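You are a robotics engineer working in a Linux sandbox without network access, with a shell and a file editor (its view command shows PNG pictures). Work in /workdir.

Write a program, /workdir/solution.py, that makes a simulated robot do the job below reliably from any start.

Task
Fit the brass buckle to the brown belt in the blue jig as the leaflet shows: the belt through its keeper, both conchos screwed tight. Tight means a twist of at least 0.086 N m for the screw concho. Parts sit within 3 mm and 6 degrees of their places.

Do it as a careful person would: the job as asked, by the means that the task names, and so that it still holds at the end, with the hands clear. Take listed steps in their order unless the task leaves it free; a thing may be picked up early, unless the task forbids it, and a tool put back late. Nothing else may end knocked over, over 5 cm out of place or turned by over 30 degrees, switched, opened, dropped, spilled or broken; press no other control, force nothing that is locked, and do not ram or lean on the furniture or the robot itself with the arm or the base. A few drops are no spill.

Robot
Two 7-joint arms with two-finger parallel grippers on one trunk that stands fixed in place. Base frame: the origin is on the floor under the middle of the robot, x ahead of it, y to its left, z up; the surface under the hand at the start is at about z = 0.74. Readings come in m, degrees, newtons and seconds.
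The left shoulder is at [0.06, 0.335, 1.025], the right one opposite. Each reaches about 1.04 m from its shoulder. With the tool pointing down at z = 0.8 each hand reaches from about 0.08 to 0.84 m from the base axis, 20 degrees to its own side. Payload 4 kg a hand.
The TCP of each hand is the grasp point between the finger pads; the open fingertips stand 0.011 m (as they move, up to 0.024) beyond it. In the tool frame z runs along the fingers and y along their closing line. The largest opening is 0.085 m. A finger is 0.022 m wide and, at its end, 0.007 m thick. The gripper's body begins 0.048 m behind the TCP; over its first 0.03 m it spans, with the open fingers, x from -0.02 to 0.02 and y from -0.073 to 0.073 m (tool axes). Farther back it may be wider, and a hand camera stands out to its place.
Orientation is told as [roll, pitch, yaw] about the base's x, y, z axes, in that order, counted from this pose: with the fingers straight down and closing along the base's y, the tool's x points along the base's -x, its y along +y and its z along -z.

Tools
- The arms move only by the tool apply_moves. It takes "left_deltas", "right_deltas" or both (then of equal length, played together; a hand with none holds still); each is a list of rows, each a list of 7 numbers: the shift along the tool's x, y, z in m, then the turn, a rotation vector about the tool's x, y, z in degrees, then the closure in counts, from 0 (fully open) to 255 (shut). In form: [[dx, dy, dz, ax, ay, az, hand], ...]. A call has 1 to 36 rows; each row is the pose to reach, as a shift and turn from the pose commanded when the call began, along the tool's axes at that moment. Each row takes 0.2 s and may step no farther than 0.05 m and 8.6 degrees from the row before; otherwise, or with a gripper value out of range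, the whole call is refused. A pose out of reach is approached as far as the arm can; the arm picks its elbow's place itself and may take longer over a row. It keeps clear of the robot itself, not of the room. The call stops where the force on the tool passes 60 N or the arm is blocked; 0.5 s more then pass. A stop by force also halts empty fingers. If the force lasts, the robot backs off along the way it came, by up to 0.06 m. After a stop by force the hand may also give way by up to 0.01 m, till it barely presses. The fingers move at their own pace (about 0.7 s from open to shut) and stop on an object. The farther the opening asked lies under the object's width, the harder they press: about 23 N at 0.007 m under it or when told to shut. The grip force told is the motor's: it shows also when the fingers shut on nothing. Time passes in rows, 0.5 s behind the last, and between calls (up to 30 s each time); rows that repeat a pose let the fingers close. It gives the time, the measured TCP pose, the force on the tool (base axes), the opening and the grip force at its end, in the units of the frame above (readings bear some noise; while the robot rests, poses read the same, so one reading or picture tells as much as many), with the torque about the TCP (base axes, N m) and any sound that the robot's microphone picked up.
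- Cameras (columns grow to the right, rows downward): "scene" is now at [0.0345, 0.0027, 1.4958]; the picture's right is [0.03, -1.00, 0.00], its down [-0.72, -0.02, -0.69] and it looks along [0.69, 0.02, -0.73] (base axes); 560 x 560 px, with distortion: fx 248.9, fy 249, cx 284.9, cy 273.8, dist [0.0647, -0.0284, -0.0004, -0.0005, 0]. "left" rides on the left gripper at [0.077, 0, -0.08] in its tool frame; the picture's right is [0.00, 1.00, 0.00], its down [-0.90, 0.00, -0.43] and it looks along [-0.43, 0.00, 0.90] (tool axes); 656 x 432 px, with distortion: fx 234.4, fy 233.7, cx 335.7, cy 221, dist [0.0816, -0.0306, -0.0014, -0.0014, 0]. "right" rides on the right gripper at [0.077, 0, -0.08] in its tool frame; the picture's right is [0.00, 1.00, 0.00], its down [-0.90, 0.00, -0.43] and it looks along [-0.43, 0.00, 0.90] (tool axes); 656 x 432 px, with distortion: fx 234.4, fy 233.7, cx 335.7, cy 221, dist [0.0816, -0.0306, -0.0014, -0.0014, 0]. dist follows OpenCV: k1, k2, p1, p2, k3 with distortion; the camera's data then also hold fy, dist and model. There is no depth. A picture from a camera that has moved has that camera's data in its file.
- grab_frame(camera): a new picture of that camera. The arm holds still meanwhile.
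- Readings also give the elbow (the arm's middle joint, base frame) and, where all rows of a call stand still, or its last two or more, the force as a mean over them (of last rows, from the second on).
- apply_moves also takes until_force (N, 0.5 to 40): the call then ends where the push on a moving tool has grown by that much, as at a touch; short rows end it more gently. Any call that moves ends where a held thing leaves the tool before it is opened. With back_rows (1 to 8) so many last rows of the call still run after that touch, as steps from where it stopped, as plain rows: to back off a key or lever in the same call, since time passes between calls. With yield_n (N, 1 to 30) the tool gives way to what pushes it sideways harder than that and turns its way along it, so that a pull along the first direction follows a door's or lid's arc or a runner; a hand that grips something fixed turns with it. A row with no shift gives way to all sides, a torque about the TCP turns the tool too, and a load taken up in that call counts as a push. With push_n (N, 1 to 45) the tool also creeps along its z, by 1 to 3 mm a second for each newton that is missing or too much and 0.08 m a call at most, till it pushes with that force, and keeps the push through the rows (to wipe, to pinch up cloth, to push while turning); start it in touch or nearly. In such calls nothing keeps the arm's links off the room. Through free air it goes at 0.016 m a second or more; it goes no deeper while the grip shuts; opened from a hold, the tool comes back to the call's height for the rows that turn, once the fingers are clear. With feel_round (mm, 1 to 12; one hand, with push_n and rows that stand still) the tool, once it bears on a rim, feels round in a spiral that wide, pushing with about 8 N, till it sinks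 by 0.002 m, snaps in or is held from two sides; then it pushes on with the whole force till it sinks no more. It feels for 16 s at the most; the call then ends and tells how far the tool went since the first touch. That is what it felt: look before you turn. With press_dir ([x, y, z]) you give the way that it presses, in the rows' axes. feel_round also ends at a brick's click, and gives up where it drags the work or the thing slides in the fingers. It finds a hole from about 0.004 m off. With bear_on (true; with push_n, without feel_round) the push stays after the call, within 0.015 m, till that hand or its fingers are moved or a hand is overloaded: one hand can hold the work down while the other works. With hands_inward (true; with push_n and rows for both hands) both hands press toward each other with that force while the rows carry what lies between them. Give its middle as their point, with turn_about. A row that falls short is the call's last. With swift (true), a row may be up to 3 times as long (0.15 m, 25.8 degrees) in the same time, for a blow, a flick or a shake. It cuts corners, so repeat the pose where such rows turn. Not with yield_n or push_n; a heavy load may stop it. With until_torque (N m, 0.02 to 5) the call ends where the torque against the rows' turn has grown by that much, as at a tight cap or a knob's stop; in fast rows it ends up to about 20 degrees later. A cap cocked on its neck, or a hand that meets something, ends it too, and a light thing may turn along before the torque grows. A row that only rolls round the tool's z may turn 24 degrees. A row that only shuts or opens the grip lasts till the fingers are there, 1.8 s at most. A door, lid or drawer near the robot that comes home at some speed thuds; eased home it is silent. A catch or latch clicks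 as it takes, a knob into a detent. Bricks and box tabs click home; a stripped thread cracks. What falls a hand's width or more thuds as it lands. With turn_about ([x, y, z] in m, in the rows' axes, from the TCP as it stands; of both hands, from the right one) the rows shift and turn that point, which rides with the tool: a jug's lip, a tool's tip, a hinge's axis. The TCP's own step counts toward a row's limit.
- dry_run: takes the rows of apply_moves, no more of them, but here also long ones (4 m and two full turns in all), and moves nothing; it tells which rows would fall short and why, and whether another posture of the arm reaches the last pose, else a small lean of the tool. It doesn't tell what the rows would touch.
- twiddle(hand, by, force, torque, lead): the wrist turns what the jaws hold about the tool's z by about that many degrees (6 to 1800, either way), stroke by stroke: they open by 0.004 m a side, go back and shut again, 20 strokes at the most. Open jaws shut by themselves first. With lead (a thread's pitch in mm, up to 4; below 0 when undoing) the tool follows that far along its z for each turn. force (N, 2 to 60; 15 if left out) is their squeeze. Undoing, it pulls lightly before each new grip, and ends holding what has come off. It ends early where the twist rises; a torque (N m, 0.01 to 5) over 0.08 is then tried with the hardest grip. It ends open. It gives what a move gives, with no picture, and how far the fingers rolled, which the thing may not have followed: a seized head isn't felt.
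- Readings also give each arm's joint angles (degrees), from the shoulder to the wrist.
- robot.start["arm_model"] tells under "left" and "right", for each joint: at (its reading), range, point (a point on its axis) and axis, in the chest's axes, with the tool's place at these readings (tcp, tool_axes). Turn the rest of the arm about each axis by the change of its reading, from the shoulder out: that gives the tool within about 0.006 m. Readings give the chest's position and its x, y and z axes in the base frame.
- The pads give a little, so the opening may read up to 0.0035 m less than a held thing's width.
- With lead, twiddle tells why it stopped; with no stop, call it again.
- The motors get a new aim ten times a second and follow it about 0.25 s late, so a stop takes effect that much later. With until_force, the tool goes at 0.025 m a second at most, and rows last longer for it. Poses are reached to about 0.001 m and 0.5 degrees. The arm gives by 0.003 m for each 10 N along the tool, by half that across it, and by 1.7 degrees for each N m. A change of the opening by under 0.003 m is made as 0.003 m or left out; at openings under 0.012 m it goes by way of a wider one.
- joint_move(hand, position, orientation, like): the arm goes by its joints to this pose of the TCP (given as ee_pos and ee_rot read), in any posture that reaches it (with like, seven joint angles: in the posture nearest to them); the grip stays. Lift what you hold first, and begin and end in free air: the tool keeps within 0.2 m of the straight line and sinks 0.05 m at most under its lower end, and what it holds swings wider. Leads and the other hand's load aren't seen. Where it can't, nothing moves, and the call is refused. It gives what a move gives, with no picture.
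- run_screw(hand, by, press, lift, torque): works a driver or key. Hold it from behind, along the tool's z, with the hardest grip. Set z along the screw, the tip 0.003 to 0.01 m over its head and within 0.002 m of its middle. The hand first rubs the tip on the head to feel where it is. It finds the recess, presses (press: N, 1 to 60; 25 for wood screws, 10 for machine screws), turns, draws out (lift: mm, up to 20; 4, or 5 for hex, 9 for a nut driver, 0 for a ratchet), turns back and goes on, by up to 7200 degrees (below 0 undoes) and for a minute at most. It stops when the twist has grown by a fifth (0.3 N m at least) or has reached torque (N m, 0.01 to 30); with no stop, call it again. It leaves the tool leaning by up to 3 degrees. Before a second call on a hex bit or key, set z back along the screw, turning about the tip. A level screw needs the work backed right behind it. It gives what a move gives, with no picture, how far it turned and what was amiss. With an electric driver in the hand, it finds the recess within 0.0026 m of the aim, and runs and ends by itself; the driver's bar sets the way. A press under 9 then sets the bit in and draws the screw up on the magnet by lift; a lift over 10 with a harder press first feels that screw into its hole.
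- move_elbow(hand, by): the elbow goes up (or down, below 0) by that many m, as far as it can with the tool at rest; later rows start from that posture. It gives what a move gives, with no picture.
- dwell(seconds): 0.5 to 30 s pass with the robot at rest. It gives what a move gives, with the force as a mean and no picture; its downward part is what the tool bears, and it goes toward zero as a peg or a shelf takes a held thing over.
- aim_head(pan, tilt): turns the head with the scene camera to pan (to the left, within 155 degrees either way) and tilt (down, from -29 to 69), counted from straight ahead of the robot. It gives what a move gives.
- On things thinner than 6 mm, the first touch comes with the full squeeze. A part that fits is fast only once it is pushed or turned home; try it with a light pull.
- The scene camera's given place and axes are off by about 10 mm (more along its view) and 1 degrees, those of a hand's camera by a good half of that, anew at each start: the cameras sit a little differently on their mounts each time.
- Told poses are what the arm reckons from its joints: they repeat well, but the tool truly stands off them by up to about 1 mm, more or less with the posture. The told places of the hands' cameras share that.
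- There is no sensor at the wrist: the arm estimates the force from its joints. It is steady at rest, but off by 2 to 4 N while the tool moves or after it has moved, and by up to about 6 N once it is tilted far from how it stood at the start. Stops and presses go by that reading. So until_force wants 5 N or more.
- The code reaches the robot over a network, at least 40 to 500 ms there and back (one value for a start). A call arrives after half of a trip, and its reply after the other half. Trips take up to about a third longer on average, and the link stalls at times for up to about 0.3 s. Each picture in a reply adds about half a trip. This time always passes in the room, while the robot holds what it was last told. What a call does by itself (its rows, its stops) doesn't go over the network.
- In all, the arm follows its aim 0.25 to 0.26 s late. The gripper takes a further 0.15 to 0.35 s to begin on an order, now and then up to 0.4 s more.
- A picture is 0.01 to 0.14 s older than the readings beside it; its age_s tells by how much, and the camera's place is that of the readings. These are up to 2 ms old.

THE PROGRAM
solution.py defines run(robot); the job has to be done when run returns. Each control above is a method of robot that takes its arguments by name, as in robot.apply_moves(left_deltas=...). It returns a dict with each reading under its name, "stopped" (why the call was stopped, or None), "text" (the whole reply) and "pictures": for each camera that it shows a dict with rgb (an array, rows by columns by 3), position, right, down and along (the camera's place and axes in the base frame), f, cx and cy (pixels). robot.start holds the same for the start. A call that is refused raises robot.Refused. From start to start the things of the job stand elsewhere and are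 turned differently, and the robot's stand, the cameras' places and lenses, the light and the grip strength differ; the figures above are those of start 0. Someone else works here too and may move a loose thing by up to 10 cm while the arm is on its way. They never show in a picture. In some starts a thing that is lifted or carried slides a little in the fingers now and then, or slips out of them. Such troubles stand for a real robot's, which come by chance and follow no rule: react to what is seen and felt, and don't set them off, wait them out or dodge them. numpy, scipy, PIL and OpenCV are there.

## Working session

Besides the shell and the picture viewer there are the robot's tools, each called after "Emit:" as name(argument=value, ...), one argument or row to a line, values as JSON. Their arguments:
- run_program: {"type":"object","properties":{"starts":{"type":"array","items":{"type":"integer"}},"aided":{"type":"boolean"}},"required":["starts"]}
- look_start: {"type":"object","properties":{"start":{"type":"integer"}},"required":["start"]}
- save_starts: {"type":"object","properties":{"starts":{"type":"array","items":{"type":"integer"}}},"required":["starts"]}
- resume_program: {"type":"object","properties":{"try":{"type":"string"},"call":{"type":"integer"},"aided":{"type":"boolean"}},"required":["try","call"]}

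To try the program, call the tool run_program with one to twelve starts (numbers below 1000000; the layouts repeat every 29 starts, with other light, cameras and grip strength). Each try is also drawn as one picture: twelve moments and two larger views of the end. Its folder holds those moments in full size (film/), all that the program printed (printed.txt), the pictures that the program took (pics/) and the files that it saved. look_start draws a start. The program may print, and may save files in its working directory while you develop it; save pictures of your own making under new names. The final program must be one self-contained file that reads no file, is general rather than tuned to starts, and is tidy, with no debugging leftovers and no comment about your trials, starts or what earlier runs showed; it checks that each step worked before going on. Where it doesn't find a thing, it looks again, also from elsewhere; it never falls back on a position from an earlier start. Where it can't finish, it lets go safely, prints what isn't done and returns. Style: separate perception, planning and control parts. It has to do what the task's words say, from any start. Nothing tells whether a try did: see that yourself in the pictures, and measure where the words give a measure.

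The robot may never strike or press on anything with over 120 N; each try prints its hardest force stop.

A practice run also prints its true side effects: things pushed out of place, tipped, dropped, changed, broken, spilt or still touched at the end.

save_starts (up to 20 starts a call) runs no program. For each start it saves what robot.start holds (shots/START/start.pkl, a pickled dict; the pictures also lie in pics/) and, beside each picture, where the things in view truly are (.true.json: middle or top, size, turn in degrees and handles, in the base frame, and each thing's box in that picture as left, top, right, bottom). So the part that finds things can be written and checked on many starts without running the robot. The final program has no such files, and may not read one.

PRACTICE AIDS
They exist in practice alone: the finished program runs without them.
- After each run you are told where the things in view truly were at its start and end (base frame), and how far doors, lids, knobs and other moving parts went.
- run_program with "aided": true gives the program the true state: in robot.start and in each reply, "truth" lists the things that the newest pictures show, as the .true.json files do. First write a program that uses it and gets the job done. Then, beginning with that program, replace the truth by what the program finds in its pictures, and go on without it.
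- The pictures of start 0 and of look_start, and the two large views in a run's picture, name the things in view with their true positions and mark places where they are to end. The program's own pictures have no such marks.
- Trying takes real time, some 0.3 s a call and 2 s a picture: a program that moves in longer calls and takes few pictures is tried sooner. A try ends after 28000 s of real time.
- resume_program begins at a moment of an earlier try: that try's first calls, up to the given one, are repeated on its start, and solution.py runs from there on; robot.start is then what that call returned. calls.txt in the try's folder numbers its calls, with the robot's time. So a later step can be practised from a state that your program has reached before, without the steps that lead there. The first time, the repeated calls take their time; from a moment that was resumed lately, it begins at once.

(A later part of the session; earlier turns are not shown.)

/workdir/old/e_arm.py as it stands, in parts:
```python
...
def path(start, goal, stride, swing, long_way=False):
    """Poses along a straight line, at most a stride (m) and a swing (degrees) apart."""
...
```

Emit:
run_program(
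  starts=[20,21,22],
  aided=false,
)

```text
start 20: the program ran to its end; ended at 810 s after 272 calls; force stops 0; side effects: none; picture: runs/052_start20/film.png
truly, at the start (base frame, m): brass buckle middle [0.734, 0.344, 0.744], turned 60.0 degrees; belt keeper middle [0.596, 0.155, 0.747], turned -70.0 degrees; drilled belt strap middle [0.54, 0.012, 0.773], turned -126.0 degrees; screw concho middle [0.705, -0.114, 0.758], turned -90.0 degrees; screw concho middle [0.705, -0.166, 0.758], turned -90.0 degrees; brass buckle prong middle [0.712, 0.306, 0.751], turned to -0.0 degrees (shut 0.0, open 75.0)
truly, at the end (base frame, m): brass buckle middle [0.705, 0.152, 0.765], turned -90.0 degrees; belt keeper middle [0.705, 0.061, 0.769], turned -90.0 degrees; drilled belt strap middle [0.706, 0.07, 0.797], turned -89.0 degrees; screw concho middle [0.705, 0.142, 0.77], turned -47.0 degrees; screw concho middle [0.705, 0.098, 0.77], turned -42.0 degrees; thumb nut middle [0.605, 0.575, 0.747], turned -90.0 degrees; thumb nut middle [0.605, 0.65, 0.747], turned -90.0 degrees; stop pin middle [0.68, 0.645, 0.761], turned -90.0 degrees; drive punch middle [0.77, 0.559, 0.782], turned -90.0 degrees; drive punch middle [0.77, 0.595, 0.782], turned -90.0 degrees; drive punch middle [0.77, 0.523, 0.782], turned -90.0 degrees; drive punch middle [0.77, 0.631, 0.782], turned -90.0 degrees; drive punch middle [0.77, 0.667, 0.782], turned -90.0 degrees
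truly, parts that move: brass buckle prong turns from 0 (shut) to 75 (open) degrees: -0 at the start, -0 to -0 on the way, -0 at the end
stopped in row 13 (left hand): the held thing left the tool; the commanded pose is now the measured one
The job is done.

start 21: the program ran to its end; ended at 708 s after 223 calls; force stops 0; side effects: none; picture: runs/052_start21/film.png
truly, at the start (base frame, m): brass buckle middle [0.614, 0.312, 0.744], turned -152.0 degrees; belt keeper middle [0.654, 0.218, 0.747], turned -70.0 degrees; drilled belt strap middle [0.501, 0.069, 0.773], turned -126.0 degrees; screw concho middle [0.655, -0.164, 0.758], turned -90.0 degrees; screw concho middle [0.655, -0.216, 0.758], turned -90.0 degrees; brass buckle prong middle [0.653, 0.333, 0.751], turned to -0.0 degrees (shut 0.0, open 75.0); drive punch middle [0.72, 0.473, 0.782], turned -90.0 degrees; thumb nut middle [0.555, 0.525, 0.747], turned -90.0 degrees; drive punch middle [0.72, 0.509, 0.782], turned -90.0 degrees; drive punch middle [0.72, 0.545, 0.782], turned -90.0 degrees; stop pin middle [0.63, 0.595, 0.761], turned -90.0 degrees; thumb nut middle [0.555, 0.6, 0.747], turned -90.0 degrees; drive punch middle [0.72, 0.581, 0.782], turned -90.0 degrees; drive punch middle [0.72, 0.617, 0.782], turned -90.0 degrees
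truly, at the end (base frame, m): brass buckle middle [0.655, 0.102, 0.765], turned -90.0 degrees; belt keeper middle [0.655, 0.011, 0.769], turned -90.0 degrees; drilled belt strap middle [0.655, 0.02, 0.797], turned -90.0 degrees; screw concho middle [0.655, 0.092, 0.77], turned 8.0 degrees; screw concho middle [0.655, 0.048, 0.77], turned 29.0 degrees; thumb nut middle [0.555, 0.525, 0.747], turned -90.0 degrees; thumb nut middle [0.555, 0.6, 0.747], turned -90.0 degrees; stop pin middle [0.63, 0.595, 0.761], turned -90.0 degrees; drive punch middle [0.72, 0.545, 0.782], turned -90.0 degrees; drive punch middle [0.72, 0.581, 0.782], turned -90.0 degrees; drive punch middle [0.72, 0.509, 0.782], turned -90.0 degrees; drive punch middle [0.72, 0.617, 0.782], turned -90.0 degrees; drive punch middle [0.72, 0.473, 0.782], turned -90.0 degrees
truly, parts that move: brass buckle prong turns from 0 (shut) to 75 (open) degrees: -0 at the start, -0 to -0 on the way, -0 at the end
The job is done.

start 22: the program ran to its end; ended at 777 s after 264 calls; force stops 0; side effects: none; picture: runs/052_start22/film.png
truly, at the start (base frame, m): brass buckle middle [0.57, 0.23, 0.744], turned -15.0 degrees; belt keeper middle [0.615, -0.047, 0.747], turned 170.0 degrees; drilled belt strap middle [0.513, -0.01, 0.773], turned -116.0 degrees; screw concho middle [0.705, -0.264, 0.758], turned -90.0 degrees; screw concho middle [0.705, -0.316, 0.758], turned -90.0 degrees; brass buckle prong middle [0.527, 0.241, 0.751], turned to -0.0 degrees (shut 0.0, open 75.0)
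truly, at the end (base frame, m): brass buckle middle [0.705, 0.002, 0.765], turned -89.0 degrees; belt keeper middle [0.705, -0.088, 0.769], turned -90.0 degrees; drilled belt strap middle [0.705, -0.08, 0.797], turned -89.0 degrees; screw concho middle [0.705, -0.008, 0.77], turned 3.0 degrees; screw concho middle [0.705, -0.052, 0.77], turned 40.0 degrees; thumb nut middle [0.605, 0.5, 0.747], turned -90.0 degrees; thumb nut middle [0.605, 0.425, 0.747], turned -90.0 degrees; stop pin middle [0.68, 0.495, 0.761], turned -90.0 degrees; drive punch middle [0.77, 0.517, 0.782], turned -90.0 degrees; drive punch middle [0.77, 0.481, 0.782], turned -90.0 degrees; drive punch middle [0.77, 0.445, 0.782], turned -90.0 degrees
truly, parts that move: brass buckle prong turns from 0 (shut) to 75 (open) degrees: -0 at the start, -0 to -0 on the way, -0 at the end
the keeper is no longer where it was seen
the keeper did not touch down where it should
stopped in row 11 (right hand): the held thing left the tool; the commanded pose is now the measured one
The job is done.
```

View /workdir/runs/052_start20/film.png

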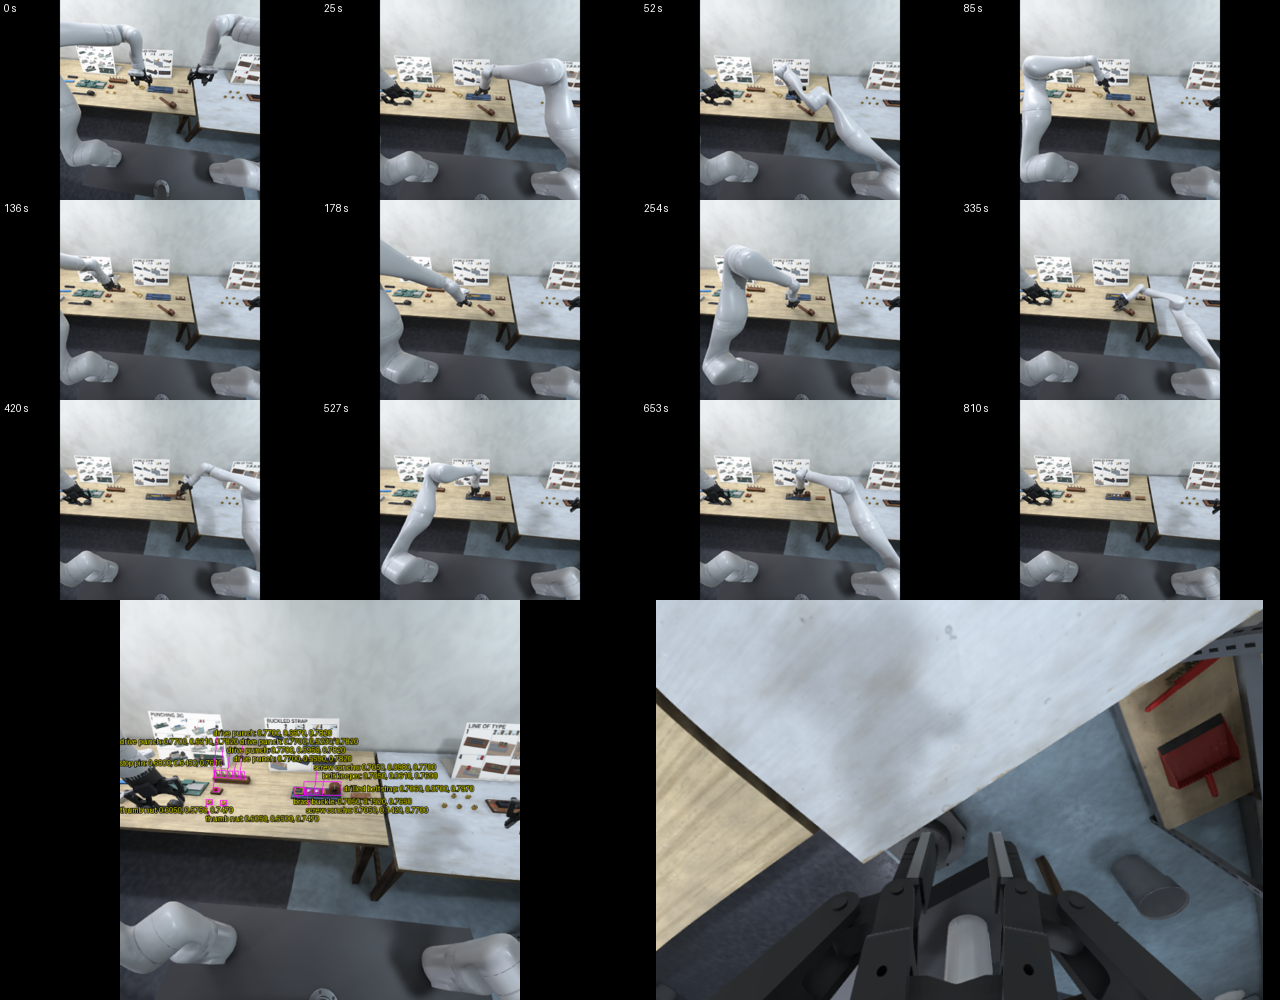

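```bash
cd /workdir && ls runs/052_start20 && tail -25 runs/052_start20/calls.txt | cut -c1-220; ls runs/052_start20/pics | tail -4
```

```text
calls.txt
film
film.png
pics
printed.txt
solution.py
248 676.3 s grab_frame
249 677.9 s apply_moves
250 680.2 s apply_moves
251 681.2 s apply_moves
252 686.3 s apply_moves
253 694.1 s apply_moves
254 701.8 s apply_moves
255 709.6 s apply_moves
256 717.5 s apply_moves
257 725.3 s apply_moves
258 733.1 s apply_moves
259 741.0 s apply_moves
260 748.8 s apply_moves
261 756.7 s apply_moves
262 764.5 s apply_moves
263 772.3 s apply_moves
264 780.1 s apply_moves
265 784.2 s apply_moves
266 796.3 s twiddle
267 798.0 s apply_moves
268 800.0 s apply_moves
269 801.3 s apply_moves
270 803.5 s apply_moves
271 803.6 s grab_frame
272 810.0 s apply_moves
288_left.json
288_left.png
314_left.json
314_left.png
```

Emit:
run_program(
  starts=[23,24,25,26,27,28,1000],
  aided=false,
)

```text
start 23: the program ran to its end; ended at 668 s after 233 calls; force stops 0; side effects: none; picture: runs/053_start23/film.png
truly, at the start (base frame, m): brass buckle middle [0.498, 0.267, 0.744], turned -164.0 degrees; belt keeper middle [0.547, -0.022, 0.747], turned 93.0 degrees; drilled belt strap middle [0.452, -0.038, 0.773], turned -93.0 degrees; screw concho middle [0.655, -0.214, 0.758], turned -90.0 degrees; screw concho middle [0.655, -0.266, 0.758], turned -90.0 degrees; brass buckle prong middle [0.54, 0.28, 0.751], turned to -0.0 degrees (shut 0.0, open 75.0); drive punch middle [0.72, 0.423, 0.782], turned -90.0 degrees; thumb nut middle [0.555, 0.475, 0.747], turned -90.0 degrees; buckle leaflet middle [0.913, 0.021, 0.873], turned -92.0 degrees; drive punch middle [0.72, 0.459, 0.782], turned -90.0 degrees
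truly, at the end (base frame, m): brass buckle middle [0.655, 0.052, 0.765], turned -90.0 degrees; belt keeper middle [0.655, -0.038, 0.769], turned 90.0 degrees; drilled belt strap middle [0.656, -0.03, 0.797], turned -89.0 degrees; screw concho middle [0.655, 0.042, 0.77], turned -6.0 degrees; screw concho middle [0.655, -0.002, 0.77], turned -9.0 degrees; thumb nut middle [0.555, 0.55, 0.747], turned -90.0 degrees; thumb nut middle [0.555, 0.475, 0.747], turned -90.0 degrees; stop pin middle [0.63, 0.545, 0.761], turned -90.0 degrees; drive punch middle [0.72, 0.567, 0.782], turned -90.0 degrees; drive punch middle [0.72, 0.531, 0.782], turned -90.0 degrees; drive punch middle [0.72, 0.495, 0.782], turned -90.0 degrees; drive punch middle [0.72, 0.459, 0.782], turned -90.0 degrees; drive punch middle [0.72, 0.423, 0.782], turned -90.0 degrees
truly, parts that move: brass buckle prong turns from 0 (shut) to 75 (open) degrees: -0 at the start, -0 to -0 on the way, -0 at the end
The job is done.

start 24: the program ran to its end; ended at 632 s after 208 calls; force stops 0; side effects: none; picture: runs/053_start24/film.png
truly, at the start (base frame, m): brass buckle middle [0.59, 0.265, 0.744], turned -174.0 degrees; belt keeper middle [0.568, 0.094, 0.747], turned -124.0 degrees; drilled belt strap middle [0.569, -0.15, 0.773], turned -126.0 degrees; screw concho middle [0.705, -0.264, 0.758], turned -90.0 degrees; screw concho middle [0.705, -0.316, 0.758], turned -90.0 degrees; brass buckle prong middle [0.634, 0.27, 0.751], turned to -0.0 degrees (shut 0.0, open 75.0)
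truly, at the end (base frame, m): brass buckle middle [0.705, 0.002, 0.765], turned -89.0 degrees; belt keeper middle [0.705, -0.088, 0.769], turned -90.0 degrees; drilled belt strap middle [0.705, -0.08, 0.797], turned -90.0 degrees; screw concho middle [0.705, -0.008, 0.77], turned 26.0 degrees; screw concho middle [0.705, -0.052, 0.77], turned -15.0 degrees; thumb nut middle [0.605, 0.5, 0.747], turned -90.0 degrees; thumb nut middle [0.605, 0.425, 0.747], turned -90.0 degrees; stop pin middle [0.68, 0.495, 0.761], turned -90.0 degrees; drive punch middle [0.77, 0.517, 0.782], turned -90.0 degrees; drive punch middle [0.77, 0.481, 0.782], turned -90.0 degrees; drive punch middle [0.77, 0.445, 0.782], turned -90.0 degrees
truly, parts that move: brass buckle prong turns from 0 (shut) to 75 (open) degrees: -0 at the start, -0 to -0 on the way, -0 at the end
The job is done.

start 25: the program ran to its end; ended at 661 s after 199 calls; force stops 0; side effects: none; picture: runs/053_start25/film.png
truly, at the start (base frame, m): brass buckle middle [0.463, 0.014, 0.744], turned 27.0 degrees; belt keeper middle [0.58, 0.087, 0.747], turned 89.0 degrees; drilled belt strap middle [0.481, -0.185, 0.773], turned -66.0 degrees; screw concho middle [0.655, -0.314, 0.758], turned -90.0 degrees; screw concho middle [0.655, -0.366, 0.758], turned -90.0 degrees; brass buckle prong middle [0.423, -0.006, 0.751], turned to -0.0 degrees (shut 0.0, open 75.0); thumb nut middle [0.555, 0.375, 0.747], turned -90.0 degrees; drive punch middle [0.72, 0.323, 0.782], turned -90.0 degrees
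truly, at the end (base frame, m): brass buckle middle [0.655, -0.048, 0.765], turned -89.0 degrees; belt keeper middle [0.655, -0.138, 0.769], turned 90.0 degrees; drilled belt strap middle [0.654, -0.13, 0.797], turned -90.0 degrees; screw concho middle [0.655, -0.058, 0.77], turned 35.0 degrees; screw concho middle [0.655, -0.102, 0.77], turned 40.0 degrees; thumb nut middle [0.555, 0.45, 0.747], turned -90.0 degrees; thumb nut middle [0.555, 0.375, 0.747], turned -90.0 degrees; stop pin middle [0.63, 0.445, 0.761], turned -90.0 degrees; drive punch middle [0.72, 0.467, 0.782], turned -90.0 degrees; drive punch middle [0.72, 0.431, 0.782], turned -90.0 degrees; drive punch middle [0.72, 0.395, 0.782], turned -90.0 degrees; drive punch middle [0.72, 0.359, 0.782], turned -90.0 degrees
truly, parts that move: brass buckle prong turns from 0 (shut) to 75 (open) degrees: -0 at the start, -0 to -0 on the way, -0 at the end
The job is done.

start 26: the program ran to its end; ended at 1068 s after 357 calls; force stops 0; side effects: none; picture: runs/053_start26/film.png
truly, at the start (base frame, m): brass buckle middle [0.675, 0.296, 0.744], turned 77.0 degrees; belt keeper middle [0.656, 0.046, 0.747], turned -6.0 degrees; drilled belt strap middle [0.585, 0.065, 0.773], turned -91.0 degrees; screw concho middle [0.755, -0.164, 0.758], turned -90.0 degrees; screw concho middle [0.755, -0.216, 0.758], turned -90.0 degrees; brass buckle prong middle [0.665, 0.253, 0.751], turned to -0.0 degrees (shut 0.0, open 75.0); thumb nut middle [0.655, 0.525, 0.747], turned -90.0 degrees
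truly, at the end (base frame, m): brass buckle middle [0.755, 0.102, 0.765], turned -89.0 degrees; belt keeper middle [0.755, 0.012, 0.769], turned -90.0 degrees; drilled belt strap middle [0.755, 0.02, 0.797], turned -90.0 degrees; screw concho middle [0.755, 0.092, 0.77], turned -140.0 degrees; screw concho middle [0.755, 0.048, 0.77], turned 44.0 degrees; thumb nut middle [0.655, 0.525, 0.747], turned -90.0 degrees; thumb nut middle [0.655, 0.6, 0.747], turned -90.0 degrees; stop pin middle [0.73, 0.595, 0.761], turned -90.0 degrees
truly, parts that move: brass buckle prong turns from 0 (shut) to 75 (open) degrees: -0 at the start, -0 to -0 on the way, -0 at the end
the buckle is no longer where it was seen
stopped in row 8 (left hand): the held thing left the tool; the commanded pose is now the measured one
stopped in row 20 (right hand): the held thing left the tool; the commanded pose is now the measured one
stopped in row 8 (right hand): the held thing left the tool; the commanded pose is now the measured one
The job is done.

start 27: the program ran to its end; ended at 803 s after 261 calls; force stops 0; side effects: none; picture: runs/053_start27/film.png
truly, at the start (base frame, m): brass buckle middle [0.519, 0.154, 0.744], turned 27.0 degrees; belt keeper middle [0.606, 0.296, 0.747], turned -137.0 degrees; drilled belt strap middle [0.519, -0.058, 0.773], turned -59.0 degrees; screw concho middle [0.655, -0.164, 0.758], turned -90.0 degrees; screw concho middle [0.655, -0.216, 0.758], turned -90.0 degrees; brass buckle prong middle [0.48, 0.133, 0.751], turned to -0.0 degrees (shut 0.0, open 75.0); buckle leaflet middle [0.812, 0.157, 0.873], turned -84.0 degrees; drive punch middle [0.72, 0.473, 0.782], turned -90.0 degrees; thumb nut middle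 [0.555, 0.525, 0.747], turned -90.0 degrees; drive punch middle [0.72, 0.509, 0.782], turned -90.0 degrees
truly, at the end (base frame, m): brass buckle middle [0.655, 0.102, 0.765], turned -89.0 degrees; belt keeper middle [0.655, 0.012, 0.769], turned 89.0 degrees; drilled belt strap middle [0.655, 0.02, 0.797], turned -90.0 degrees; screw concho middle [0.655, 0.092, 0.77], turned -28.0 degrees; screw concho middle [0.655, 0.048, 0.77], turned -36.0 degrees; thumb nut middle [0.555, 0.525, 0.747], turned -90.0 degrees; thumb nut middle [0.555, 0.6, 0.747], turned -90.0 degrees; stop pin middle [0.63, 0.595, 0.761], turned -90.0 degrees; drive punch middle [0.72, 0.545, 0.782], turned -90.0 degrees; drive punch middle [0.72, 0.581, 0.782], turned -90.0 degrees; drive punch middle [0.72, 0.509, 0.782], turned -90.0 degrees; drive punch middle [0.72, 0.617, 0.782], turned -90.0 degrees; drive punch middle [0.72, 0.473, 0.782], turned -90.0 degrees
truly, parts that move: brass buckle prong turns from 0 (shut) to 75 (open) degrees: -0 at the start, -0 to -0 on the way, -0 at the end
stopped in row 6 (left hand): the held thing left the tool; the commanded pose is now the measured one
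the left arm fell short
the left arm fell short
stopped in row 16 (right hand): the held thing left the tool; the commanded pose is now the measured one
The job is done.

start 28: the program ran to its end; ended at 794 s after 256 calls; force stops 0; side effects: none; picture: runs/053_start28/film.png
truly, at the start (base frame, m): brass buckle middle [0.543, 0.163, 0.744], turned 130.0 degrees; belt keeper middle [0.782, 0.038, 0.747], turned 11.0 degrees; drilled belt strap middle [0.571, -0.073, 0.773], turned -85.0 degrees; screw concho middle [0.705, -0.164, 0.758], turned -90.0 degrees; screw concho middle [0.705, -0.216, 0.758], turned -90.0 degrees; brass buckle prong middle [0.572, 0.129, 0.751], turned to -0.0 degrees (shut 0.0, open 75.0)
truly, at the end (base frame, m): brass buckle middle [0.705, 0.102, 0.765], turned -90.0 degrees; belt keeper middle [0.705, 0.011, 0.769], turned -90.0 degrees; drilled belt strap middle [0.705, 0.021, 0.797], turned -90.0 degrees; screw concho middle [0.705, 0.092, 0.77], turned -42.0 degrees; screw concho middle [0.705, 0.048, 0.77], turned 108.0 degrees; thumb nut middle [0.605, 0.525, 0.747], turned -90.0 degrees; thumb nut middle [0.605, 0.6, 0.747], turned -90.0 degrees; stop pin middle [0.68, 0.595, 0.761], turned -90.0 degrees; drive punch middle [0.77, 0.545, 0.782], turned -90.0 degrees; drive punch middle [0.77, 0.581, 0.782], turned -90.0 degrees; drive punch middle [0.77, 0.509, 0.782], turned -90.0 degrees; drive punch middle [0.77, 0.617, 0.782], turned -90.0 degrees; drive punch middle [0.77, 0.473, 0.782], turned -90.0 degrees
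truly, parts that move: brass buckle prong turns from 0 (shut) to 75 (open) degrees: -0 at the start, -0 to -0 on the way, -0 at the end
the keeper is no longer where it was seen
stopped in row 10 (right hand): the held thing left the tool; the commanded pose is now the measured one
the right arm fell short
The job is done.

start 1000: the program ran to its end; ended at 629 s after 196 calls; force stops 0; side effects: none; picture: runs/053_start1000/film.png
truly, at the start (base frame, m): brass buckle middle [0.51, 0.078, 0.744], turned -25.0 degrees; belt keeper middle [0.615, 0.189, 0.747], turned 64.0 degrees; drilled belt strap middle [0.551, -0.211, 0.773], turned -102.0 degrees; screw concho middle [0.655, -0.264, 0.758], turned -90.0 degrees; screw concho middle [0.655, -0.316, 0.758], turned -90.0 degrees; brass buckle prong middle [0.47, 0.097, 0.751], turned to -0.0 degrees (shut 0.0, open 75.0); thumb nut middle [0.555, 0.425, 0.747], turned -90.0 degrees
truly, at the end (base frame, m): brass buckle middle [0.655, 0.002, 0.765], turned -90.0 degrees; belt keeper middle [0.655, -0.088, 0.769], turned 89.0 degrees; drilled belt strap middle [0.655, -0.08, 0.797], turned -89.0 degrees; screw concho middle [0.655, -0.008, 0.77], turned 31.0 degrees; screw concho middle [0.655, -0.052, 0.77], turned -13.0 degrees; thumb nut middle [0.555, 0.5, 0.747], turned -90.0 degrees; thumb nut middle [0.555, 0.425, 0.747], turned -90.0 degrees; stop pin middle [0.63, 0.495, 0.761], turned -90.0 degrees; drive punch middle [0.72, 0.517, 0.782], turned -90.0 degrees; drive punch middle [0.72, 0.481, 0.782], turned -90.0 degrees; drive punch middle [0.72, 0.445, 0.782], turned -90.0 degrees; drive punch middle [0.72, 0.409, 0.782], turned -90.0 degrees; drive punch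 middle [0.72, 0.373, 0.782], turned -90.0 degrees
truly, parts that move: brass buckle prong turns from 0 (shut) to 75 (open) degrees: -0 at the start, -0 to -0 on the way, -0 at the end
The job is done.
```

```bash
cd /workdir && cat > lastpics.py <<'E'
import glob,sys,cv2,numpy as np,os
runs=sorted(sum([glob.glob(f'runs/{r}_start*') for r in sys.argv[1:]],[]))
ims=[]
for r in runs:
    ps=sorted([p for p in glob.glob(r+'/pics/*.png') if 'scene' not in p],key=lambda p:int(os.path.basename(p).split('_')[0]))
    im=cv2.imread(ps[-1])[60:330,120:560].copy()
    tw=sum('twiddle' in l for l in open(r+'/calls.txt'))
    cv2.putText(im,r.split('/')[1]+f' twiddles {tw}',(5,18),0,0.55,(0,0,255),2); ims.append(im)
while len(ims)%3: ims.append(np.zeros_like(ims[0]))
cv2.imwrite('last.png',np.vstack([np.hstack(ims[i:i+3]) for i in range(0,len(ims),3)]))
E
python3 lastpics.py 052 053
```

```text
(no output)
```

View /workdir/last.png

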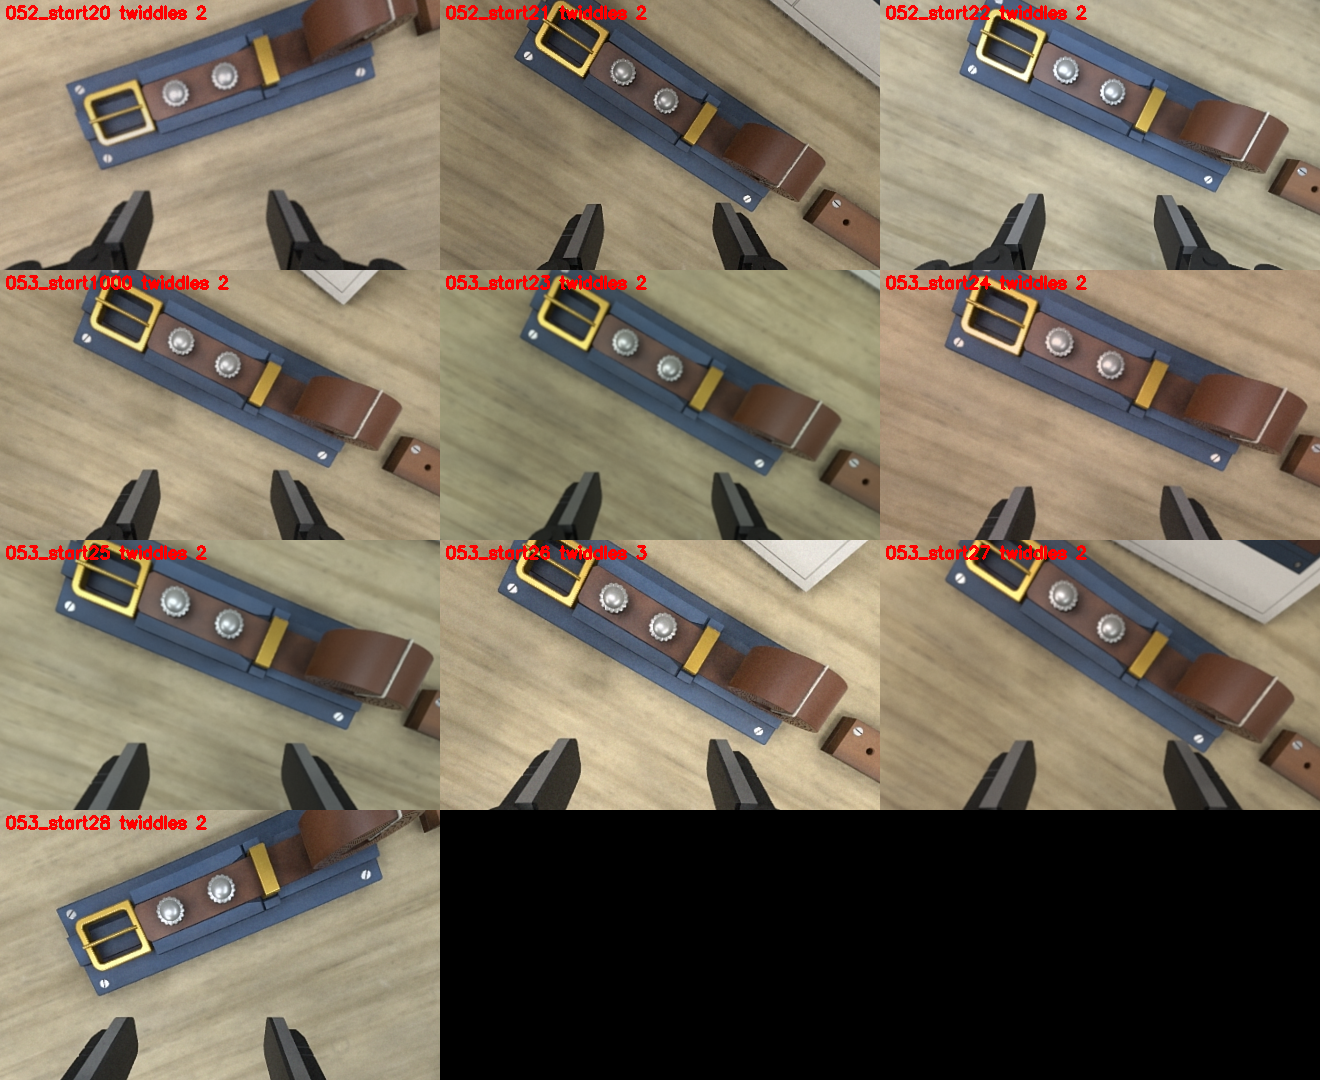

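Emit:
run_program(
  starts=[2001,2002,2003,2004,2005,2006,2007,2008,2009,2010,2011,2012],
  aided=false,
)

```text
start 2001: the program ran to its end; ended at 679 s after 222 calls; force stops 0; side effects: none; picture: runs/054_start2001/film.png
truly, at the start (base frame, m): brass buckle middle [0.561, 0.2, 0.744], turned -167.0 degrees; belt keeper middle [0.662, 0.275, 0.747], turned 11.0 degrees; drilled belt strap middle [0.511, -0.033, 0.773], turned -110.0 degrees; screw concho middle [0.705, -0.214, 0.758], turned -90.0 degrees; screw concho middle [0.705, -0.266, 0.758], turned -90.0 degrees; brass buckle prong middle [0.604, 0.21, 0.751], turned to -0.0 degrees (shut 0.0, open 75.0); thumb nut middle [0.605, 0.475, 0.747], turned -90.0 degrees; drive punch middle [0.77, 0.423, 0.782], turned -90.0 degrees; drive punch middle [0.77, 0.459, 0.782], turned -90.0 degrees
truly, at the end (base frame, m): brass buckle middle [0.705, 0.052, 0.765], turned -89.0 degrees; belt keeper middle [0.705, -0.038, 0.769], turned -90.0 degrees; drilled belt strap middle [0.706, -0.03, 0.797], turned -89.0 degrees; screw concho middle [0.705, 0.042, 0.77], turned 40.0 degrees; screw concho middle [0.705, -0.002, 0.77], turned -11.0 degrees; thumb nut middle [0.605, 0.55, 0.747], turned -90.0 degrees; thumb nut middle [0.605, 0.475, 0.747], turned -90.0 degrees; stop pin middle [0.68, 0.545, 0.761], turned -90.0 degrees; drive punch middle [0.77, 0.567, 0.782], turned -90.0 degrees; drive punch middle [0.77, 0.531, 0.782], turned -90.0 degrees; drive punch middle [0.77, 0.495, 0.782], turned -90.0 degrees; drive punch middle [0.77, 0.459, 0.782], turned -90.0 degrees
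truly, parts that move: brass buckle prong turns from 0 (shut) to 75 (open) degrees: -0 at the start, -0 to -0 on the way, -0 at the end
The job is done.

start 2002: the program ran to its end; ended at 727 s after 239 calls; force stops 0; side effects: none; picture: runs/054_start2002/film.png
truly, at the start (base frame, m): brass buckle middle [0.51, 0.246, 0.744], turned 137.0 degrees; belt keeper middle [0.571, 0.377, 0.747], turned 123.0 degrees; drilled belt strap middle [0.487, 0.052, 0.773], turned -107.0 degrees; screw concho middle [0.655, -0.114, 0.758], turned -90.0 degrees; screw concho middle [0.655, -0.166, 0.758], turned -90.0 degrees; brass buckle prong middle [0.543, 0.216, 0.751], turned to -0.0 degrees (shut 0.0, open 75.0); drive punch middle [0.72, 0.523, 0.782], turned -90.0 degrees; thumb nut middle [0.555, 0.575, 0.747], turned -90.0 degrees; drive punch middle [0.72, 0.559, 0.782], turned -90.0 degrees; buckle leaflet middle [0.885, 0.098, 0.873], turned -89.0 degrees; drive punch middle [0.72, 0.595, 0.782], turned -90.0 degrees; thumb nut middle [0.555, 0.65, 0.747], turned -90.0 degrees; stop pin middle [0.63, 0.645, 0.761], turned -90.0 degrees
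truly, at the end (base frame, m): brass buckle middle [0.655, 0.152, 0.765], turned -90.0 degrees; belt keeper middle [0.655, 0.061, 0.769], turned 90.0 degrees; drilled belt strap middle [0.656, 0.071, 0.797], turned -89.0 degrees; screw concho middle [0.655, 0.142, 0.77], turned 20.0 degrees; screw concho middle [0.655, 0.098, 0.77], turned 15.0 degrees; thumb nut middle [0.555, 0.575, 0.747], turned -90.0 degrees; thumb nut middle [0.555, 0.65, 0.747], turned -90.0 degrees; stop pin middle [0.63, 0.645, 0.761], turned -90.0 degrees; drive punch middle [0.72, 0.559, 0.782], turned -90.0 degrees; drive punch middle [0.72, 0.595, 0.782], turned -90.0 degrees; drive punch middle [0.72, 0.523, 0.782], turned -90.0 degrees; drive punch middle [0.72, 0.631, 0.782], turned -90.0 degrees; drive punch middle [0.72, 0.667, 0.782], turned -90.0 degrees
truly, parts that move: brass buckle prong turns from 0 (shut) to 75 (open) degrees: -0 at the start, -0 to -0 on the way, -0 at the end
stopped in row 16 (right hand): the held thing left the tool; the commanded pose is now the measured one
The job is done.

start 2003: the program ran to its end; ended at 576 s after 199 calls; force stops 0; side effects: none; picture: runs/054_start2003/film.png
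truly, at the start (base frame, m): brass buckle middle [0.568, 0.056, 0.744], turned -41.0 degrees; belt keeper middle [0.718, 0.087, 0.747], turned 38.0 degrees; drilled belt strap middle [0.565, -0.249, 0.773], turned -111.0 degrees; screw concho middle [0.705, -0.314, 0.758], turned -90.0 degrees; screw concho middle [0.705, -0.366, 0.758], turned -90.0 degrees; brass buckle prong middle [0.535, 0.085, 0.751], turned to -0.0 degrees (shut 0.0, open 75.0); thumb nut middle [0.605, 0.375, 0.747], turned -90.0 degrees
truly, at the end (base frame, m): brass buckle middle [0.705, -0.048, 0.765], turned -90.0 degrees; belt keeper middle [0.706, -0.138, 0.769], turned 90.0 degrees; drilled belt strap middle [0.706, -0.13, 0.797], turned -89.0 degrees; screw concho middle [0.705, -0.058, 0.77], turned 14.0 degrees; screw concho middle [0.705, -0.102, 0.77], turned 37.0 degrees; thumb nut middle [0.605, 0.45, 0.747], turned -90.0 degrees; thumb nut middle [0.605, 0.375, 0.747], turned -90.0 degrees; stop pin middle [0.68, 0.445, 0.761], turned -90.0 degrees; drive punch middle [0.77, 0.467, 0.782], turned -90.0 degrees; drive punch middle [0.77, 0.431, 0.782], turned -90.0 degrees
truly, parts that move: brass buckle prong turns from 0 (shut) to 75 (open) degrees: -0 at the start, -0 to -0 on the way, -0 at the end
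Not done: the keeper is not in its place.

start 2004: the program ran to its end; ended at 584 s after 203 calls; force stops 0; side effects: none; picture: runs/054_start2004/film.png
truly, at the start (base frame, m): brass buckle middle [0.788, 0.283, 0.744], turned -172.0 degrees; belt keeper middle [0.583, 0.129, 0.747], turned 67.0 degrees; drilled belt strap middle [0.561, -0.13, 0.773], turned -124.0 degrees; screw concho middle [0.705, -0.214, 0.758], turned -90.0 degrees; screw concho middle [0.705, -0.266, 0.758], turned -90.0 degrees
truly, at the end (base frame, m): brass buckle middle [0.705, 0.053, 0.765], turned -90.0 degrees; belt keeper middle [0.705, -0.037, 0.769], turned 90.0 degrees; drilled belt strap middle [0.706, -0.029, 0.797], turned -90.0 degrees; thumb nut middle [0.605, 0.55, 0.747], turned -90.0 degrees; thumb nut middle [0.605, 0.475, 0.747], turned -90.0 degrees
truly, parts that move: brass buckle prong turns from 0 (shut) to 75 (open) degrees: -0 at the start, -0 to -0 on the way, -0 at the end
The job is done.

start 2005: the program ran to its end; ended at 630 s after 218 calls; force stops 0; side effects: none; picture: runs/054_start2005/film.png
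truly, at the start (base frame, m): brass buckle middle [0.537, 0.115, 0.744], turned -80.0 degrees; belt keeper middle [0.79, -0.019, 0.747], turned -94.0 degrees; drilled belt strap middle [0.547, -0.123, 0.773], turned -123.0 degrees; screw concho middle [0.705, -0.214, 0.758], turned -90.0 degrees; screw concho middle [0.705, -0.266, 0.758], turned -90.0 degrees; brass buckle prong middle [0.529, 0.159, 0.751], turned to -0.0 degrees (shut 0.0, open 75.0)
truly, at the end (base frame, m): brass buckle middle [0.705, 0.052, 0.765], turned -90.0 degrees; belt keeper middle [0.705, -0.038, 0.769], turned -90.0 degrees; drilled belt strap middle [0.705, -0.031, 0.797], turned -90.0 degrees; screw concho middle [0.705, 0.042, 0.77], turned 33.0 degrees; screw concho middle [0.705, -0.002, 0.77], turned 29.0 degrees; thumb nut middle [0.605, 0.55, 0.747], turned -90.0 degrees; thumb nut middle [0.605, 0.475, 0.747], turned -90.0 degrees; stop pin middle [0.68, 0.545, 0.761], turned -90.0 degrees; drive punch middle [0.77, 0.567, 0.782], turned -90.0 degrees; drive punch middle [0.77, 0.531, 0.782], turned -90.0 degrees; drive punch middle [0.77, 0.495, 0.782], turned -90.0 degrees; drive punch middle [0.77, 0.459, 0.782], turned -90.0 degrees
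truly, parts that move: brass buckle prong turns from 0 (shut) to 75 (open) degrees: -0 at the start, -0 to -0 on the way, -0 at the end
the keeper is no longer where it was seen
The job is done.

start 2006: the program ran to its end; ended at 626 s after 204 calls; force stops 0; side effects: none; picture: runs/054_start2006/film.png
truly, at the start (base frame, m): brass buckle middle [0.642, 0.261, 0.744], turned -13.0 degrees; belt keeper middle [0.592, 0.013, 0.747], turned -21.0 degrees; drilled belt strap middle [0.606, -0.135, 0.773], turned -88.0 degrees; screw concho middle [0.705, -0.164, 0.758], turned -90.0 degrees; screw concho middle [0.705, -0.216, 0.758], turned -90.0 degrees; brass buckle prong middle [0.598, 0.271, 0.751], turned to -0.0 degrees (shut 0.0, open 75.0)
truly, at the end (base frame, m): brass buckle middle [0.705, 0.102, 0.765], turned -89.0 degrees; belt keeper middle [0.705, 0.011, 0.769], turned -90.0 degrees; drilled belt strap middle [0.706, 0.02, 0.797], turned -90.0 degrees; screw concho middle [0.705, 0.092, 0.77], turned 33.0 degrees; screw concho middle [0.705, 0.048, 0.77], turned 28.0 degrees; thumb nut middle [0.605, 0.525, 0.747], turned -90.0 degrees; thumb nut middle [0.605, 0.6, 0.747], turned -90.0 degrees; drive punch middle [0.77, 0.617, 0.782], turned -90.0 degrees
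truly, parts that move: brass buckle prong turns from 0 (shut) to 75 (open) degrees: -0 at the start, -0 to -0 on the way, -0 at the end
The job is done.

start 2007: the program ran to its end; ended at 675 s after 231 calls; force stops 0; side effects: none; picture: runs/054_start2007/film.png
truly, at the start (base frame, m): brass buckle middle [0.582, 0.287, 0.744], turned -28.0 degrees; belt keeper middle [0.714, 0.263, 0.747], turned 82.0 degrees; drilled belt strap middle [0.637, 0.077, 0.773], turned -73.0 degrees; screw concho middle [0.755, -0.164, 0.758], turned -90.0 degrees; screw concho middle [0.755, -0.216, 0.758], turned -90.0 degrees; brass buckle prong middle [0.543, 0.308, 0.751], turned to -0.0 degrees (shut 0.0, open 75.0)
truly, at the end (base frame, m): brass buckle middle [0.755, 0.102, 0.765], turned -90.0 degrees; belt keeper middle [0.755, 0.012, 0.769], turned -90.0 degrees; drilled belt strap middle [0.754, 0.02, 0.797], turned -90.0 degrees; screw concho middle [0.755, 0.092, 0.77], turned 38.0 degrees; screw concho middle [0.755, 0.048, 0.77], turned 33.0 degrees; thumb nut middle [0.655, 0.525, 0.747], turned -90.0 degrees; thumb nut middle [0.655, 0.6, 0.747], turned -90.0 degrees; stop pin middle [0.73, 0.595, 0.761], turned -90.0 degrees
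truly, parts that move: brass buckle prong turns from 0 (shut) to 75 (open) degrees: -0 at the start, -0 to -0 on the way, -0 at the end
stopped in row 6 (left hand): the held thing left the tool; the commanded pose is now the measured one
The job is done.

start 2008: the program ran to its end; ended at 758 s after 219 calls; force stops 0; side effects: none; picture: runs/054_start2008/film.png
truly, at the start (base frame, m): brass buckle middle [0.556, 0.232, 0.744], turned 147.0 degrees; belt keeper middle [0.675, 0.297, 0.747], turned 88.0 degrees; drilled belt strap middle [0.564, -0.014, 0.773], turned -81.0 degrees; screw concho middle [0.705, -0.164, 0.758], turned -90.0 degrees; screw concho middle [0.705, -0.216, 0.758], turned -90.0 degrees; brass buckle prong middle [0.593, 0.208, 0.751], turned to -0.0 degrees (shut 0.0, open 75.0)
truly, at the end (base frame, m): brass buckle middle [0.705, 0.103, 0.765], turned -90.0 degrees; belt keeper middle [0.705, 0.012, 0.769], turned 90.0 degrees; drilled belt strap middle [0.706, 0.021, 0.797], turned -89.0 degrees; screw concho middle [0.705, 0.093, 0.77], turned -7.0 degrees; screw concho middle [0.705, 0.049, 0.77], turned 25.0 degrees; thumb nut middle [0.605, 0.525, 0.747], turned -90.0 degrees; thumb nut middle [0.605, 0.6, 0.747], turned -90.0 degrees; stop pin middle [0.68, 0.595, 0.761], turned -90.0 degrees; drive punch middle [0.77, 0.545, 0.782], turned -90.0 degrees; drive punch middle [0.77, 0.581, 0.782], turned -90.0 degrees; drive punch middle [0.77, 0.509, 0.782], turned -90.0 degrees; drive punch middle [0.77, 0.617, 0.782], turned -90.0 degrees; drive punch middle [0.77, 0.473, 0.782], turned -90.0 degrees
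truly, parts that move: brass buckle prong turns from 0 (shut) to 75 (open) degrees: -0 at the start, -0 to -0 on the way, -0 at the end
The job is done.

start 2009: the program ran to its end; ended at 769 s after 262 calls; force stops 0; side effects: none; picture: runs/054_start2009/film.png
truly, at the start (base frame, m): brass buckle middle [0.538, 0.258, 0.744], turned -36.0 degrees; belt keeper middle [0.614, 0.373, 0.747], turned -28.0 degrees; drilled belt strap middle [0.549, 0.074, 0.773], turned -78.0 degrees; screw concho middle [0.705, -0.114, 0.758], turned -90.0 degrees; screw concho middle [0.705, -0.166, 0.758], turned -90.0 degrees; brass buckle prong middle [0.502, 0.284, 0.751], turned to -0.0 degrees (shut 0.0, open 75.0); thumb nut middle [0.605, 0.575, 0.747], turned -90.0 degrees
truly, at the end (base frame, m): brass buckle middle [0.705, 0.152, 0.765], turned -90.0 degrees; belt keeper middle [0.705, 0.061, 0.769], turned -90.0 degrees; drilled belt strap middle [0.706, 0.07, 0.797], turned -89.0 degrees; screw concho middle [0.705, 0.142, 0.77], turned 12.0 degrees; screw concho middle [0.705, 0.098, 0.77], turned 19.0 degrees; thumb nut middle [0.605, 0.575, 0.747], turned -90.0 degrees; thumb nut middle [0.605, 0.65, 0.747], turned -90.0 degrees; stop pin middle [0.68, 0.645, 0.761], turned -90.0 degrees; drive punch middle [0.77, 0.559, 0.782], turned -90.0 degrees; drive punch middle [0.77, 0.595, 0.782], turned -90.0 degrees; drive punch middle [0.77, 0.523, 0.782], turned -90.0 degrees; drive punch middle [0.77, 0.631, 0.782], turned -90.0 degrees; drive punch middle [0.77, 0.667, 0.782], turned -90.0 degrees
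truly, parts that move: brass buckle prong turns from 0 (shut) to 75 (open) degrees: -0 at the start, -0 to -0 on the way, -0 at the end
the keeper is no longer where it was seen
stopped in row 18 (right hand): the held thing left the tool; the commanded pose is now the measured one
The job is done.

start 2010: the program ran to its end; ended at 765 s after 254 calls; force stops 0; side effects: none; picture: runs/054_start2010/film.png
truly, at the start (base frame, m): brass buckle middle [0.56, 0.357, 0.744], turned -178.0 degrees; belt keeper middle [0.521, 0.167, 0.747], turned 173.0 degrees; drilled belt strap middle [0.504, -0.01, 0.773], turned -96.0 degrees; screw concho middle [0.705, -0.164, 0.758], turned -90.0 degrees; screw concho middle [0.705, -0.216, 0.758], turned -90.0 degrees; brass buckle prong middle [0.605, 0.359, 0.751], turned to -0.0 degrees (shut 0.0, open 75.0); thumb nut middle [0.605, 0.525, 0.747], turned -90.0 degrees
truly, at the end (base frame, m): brass buckle middle [0.705, 0.102, 0.765], turned -89.0 degrees; belt keeper middle [0.705, 0.012, 0.769], turned -90.0 degrees; drilled belt strap middle [0.706, 0.02, 0.797], turned -89.0 degrees; screw concho middle [0.705, 0.092, 0.77], turned 46.0 degrees; screw concho middle [0.705, 0.048, 0.77], turned 33.0 degrees; thumb nut middle [0.605, 0.525, 0.747], turned -90.0 degrees; thumb nut middle [0.605, 0.6, 0.747], turned -90.0 degrees; stop pin middle [0.68, 0.595, 0.761], turned -90.0 degrees; drive punch middle [0.77, 0.545, 0.782], turned -90.0 degrees; drive punch middle [0.77, 0.581, 0.782], turned -90.0 degrees; drive punch middle [0.77, 0.617, 0.782], turned -90.0 degrees; drive punch middle [0.77, 0.473, 0.782], turned -90.0 degrees
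truly, parts that move: brass buckle prong turns from 0 (shut) to 75 (open) degrees: -0 at the start, -0 to -0 on the way, -0 at the end
stopped in row 20 (right hand): the held thing left the tool; the commanded pose is now the measured one
The job is done.

start 2011: the program ran to its end; ended at 613 s after 207 calls; force stops 0; side effects: none; picture: runs/054_start2011/film.png
truly, at the start (base frame, m): brass buckle middle [0.609, 0.159, 0.744], turned -104.0 degrees; belt keeper middle [0.612, 0.014, 0.747], turned -146.0 degrees; drilled belt strap middle [0.581, -0.188, 0.773], turned -71.0 degrees; screw concho middle [0.705, -0.314, 0.758], turned -90.0 degrees; screw concho middle [0.705, -0.366, 0.758], turned -90.0 degrees; brass buckle prong middle [0.62, 0.203, 0.751], turned to -0.0 degrees (shut 0.0, open 75.0); thumb nut middle [0.605, 0.375, 0.747], turned -90.0 degrees
truly, at the end (base frame, m): brass buckle middle [0.705, -0.048, 0.765], turned -89.0 degrees; belt keeper middle [0.705, -0.138, 0.769], turned -90.0 degrees; drilled belt strap middle [0.705, -0.13, 0.797], turned -90.0 degrees; screw concho middle [0.705, -0.102, 0.77], turned 20.0 degrees; thumb nut middle [0.605, 0.45, 0.747], turned -90.0 degrees; thumb nut middle [0.605, 0.375, 0.747], turned -90.0 degrees; drive punch middle [0.77, 0.467, 0.782], turned -90.0 degrees; drive punch middle [0.77, 0.431, 0.782], turned -90.0 degrees
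truly, parts that move: brass buckle prong turns from 0 (shut) to 75 (open) degrees: -0 at the start, -0 to -0 on the way, -0 at the end
The job is done.

start 2012: the program ran to its end; ended at 606 s after 203 calls; force stops 0; side effects: none; picture: runs/054_start2012/film.png
truly, at the start (base frame, m): brass buckle middle [0.581, 0.131, 0.744], turned 86.0 degrees; belt keeper middle [0.513, -0.071, 0.747], turned -24.0 degrees; drilled belt strap middle [0.619, -0.145, 0.773], turned -86.0 degrees; screw concho middle [0.705, -0.264, 0.758], turned -90.0 degrees; screw concho middle [0.705, -0.316, 0.758], turned -90.0 degrees; brass buckle prong middle [0.578, 0.087, 0.751], turned to -0.0 degrees (shut 0.0, open 75.0)
truly, at the end (base frame, m): brass buckle middle [0.705, 0.002, 0.765], turned -90.0 degrees; belt keeper middle [0.705, -0.088, 0.769], turned 90.0 degrees; drilled belt strap middle [0.706, -0.08, 0.797], turned -89.0 degrees; screw concho middle [0.705, -0.052, 0.77], turned 38.0 degrees; thumb nut middle [0.605, 0.5, 0.747], turned -90.0 degrees; thumb nut middle [0.605, 0.425, 0.747], turned -90.0 degrees; drive punch middle [0.77, 0.517, 0.782], turned -90.0 degrees; drive punch middle [0.77, 0.481, 0.782], turned -90.0 degrees; drive punch middle [0.77, 0.445, 0.782], turned -90.0 degrees
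truly, parts that move: brass buckle prong turns from 0 (shut) to 75 (open) degrees: -0 at the start, -0 to -0 on the way, -0 at the end
The job is done.
```

```bash
cd /workdir && python3 lastpics.py 054; ls runs/054_start2003/pics | tail -6; tail -8 runs/054_start2003/calls.txt
```

```text
209_right.json
209_right.png
211_right.json
211_right.png
238_right.json
238_right.png
192 551.6 s apply_moves
193 563.1 s twiddle
194 564.9 s apply_moves
195 566.9 s apply_moves
196 568.2 s apply_moves
197 570.4 s apply_moves
198 570.5 s grab_frame
199 576.2 s apply_moves
```

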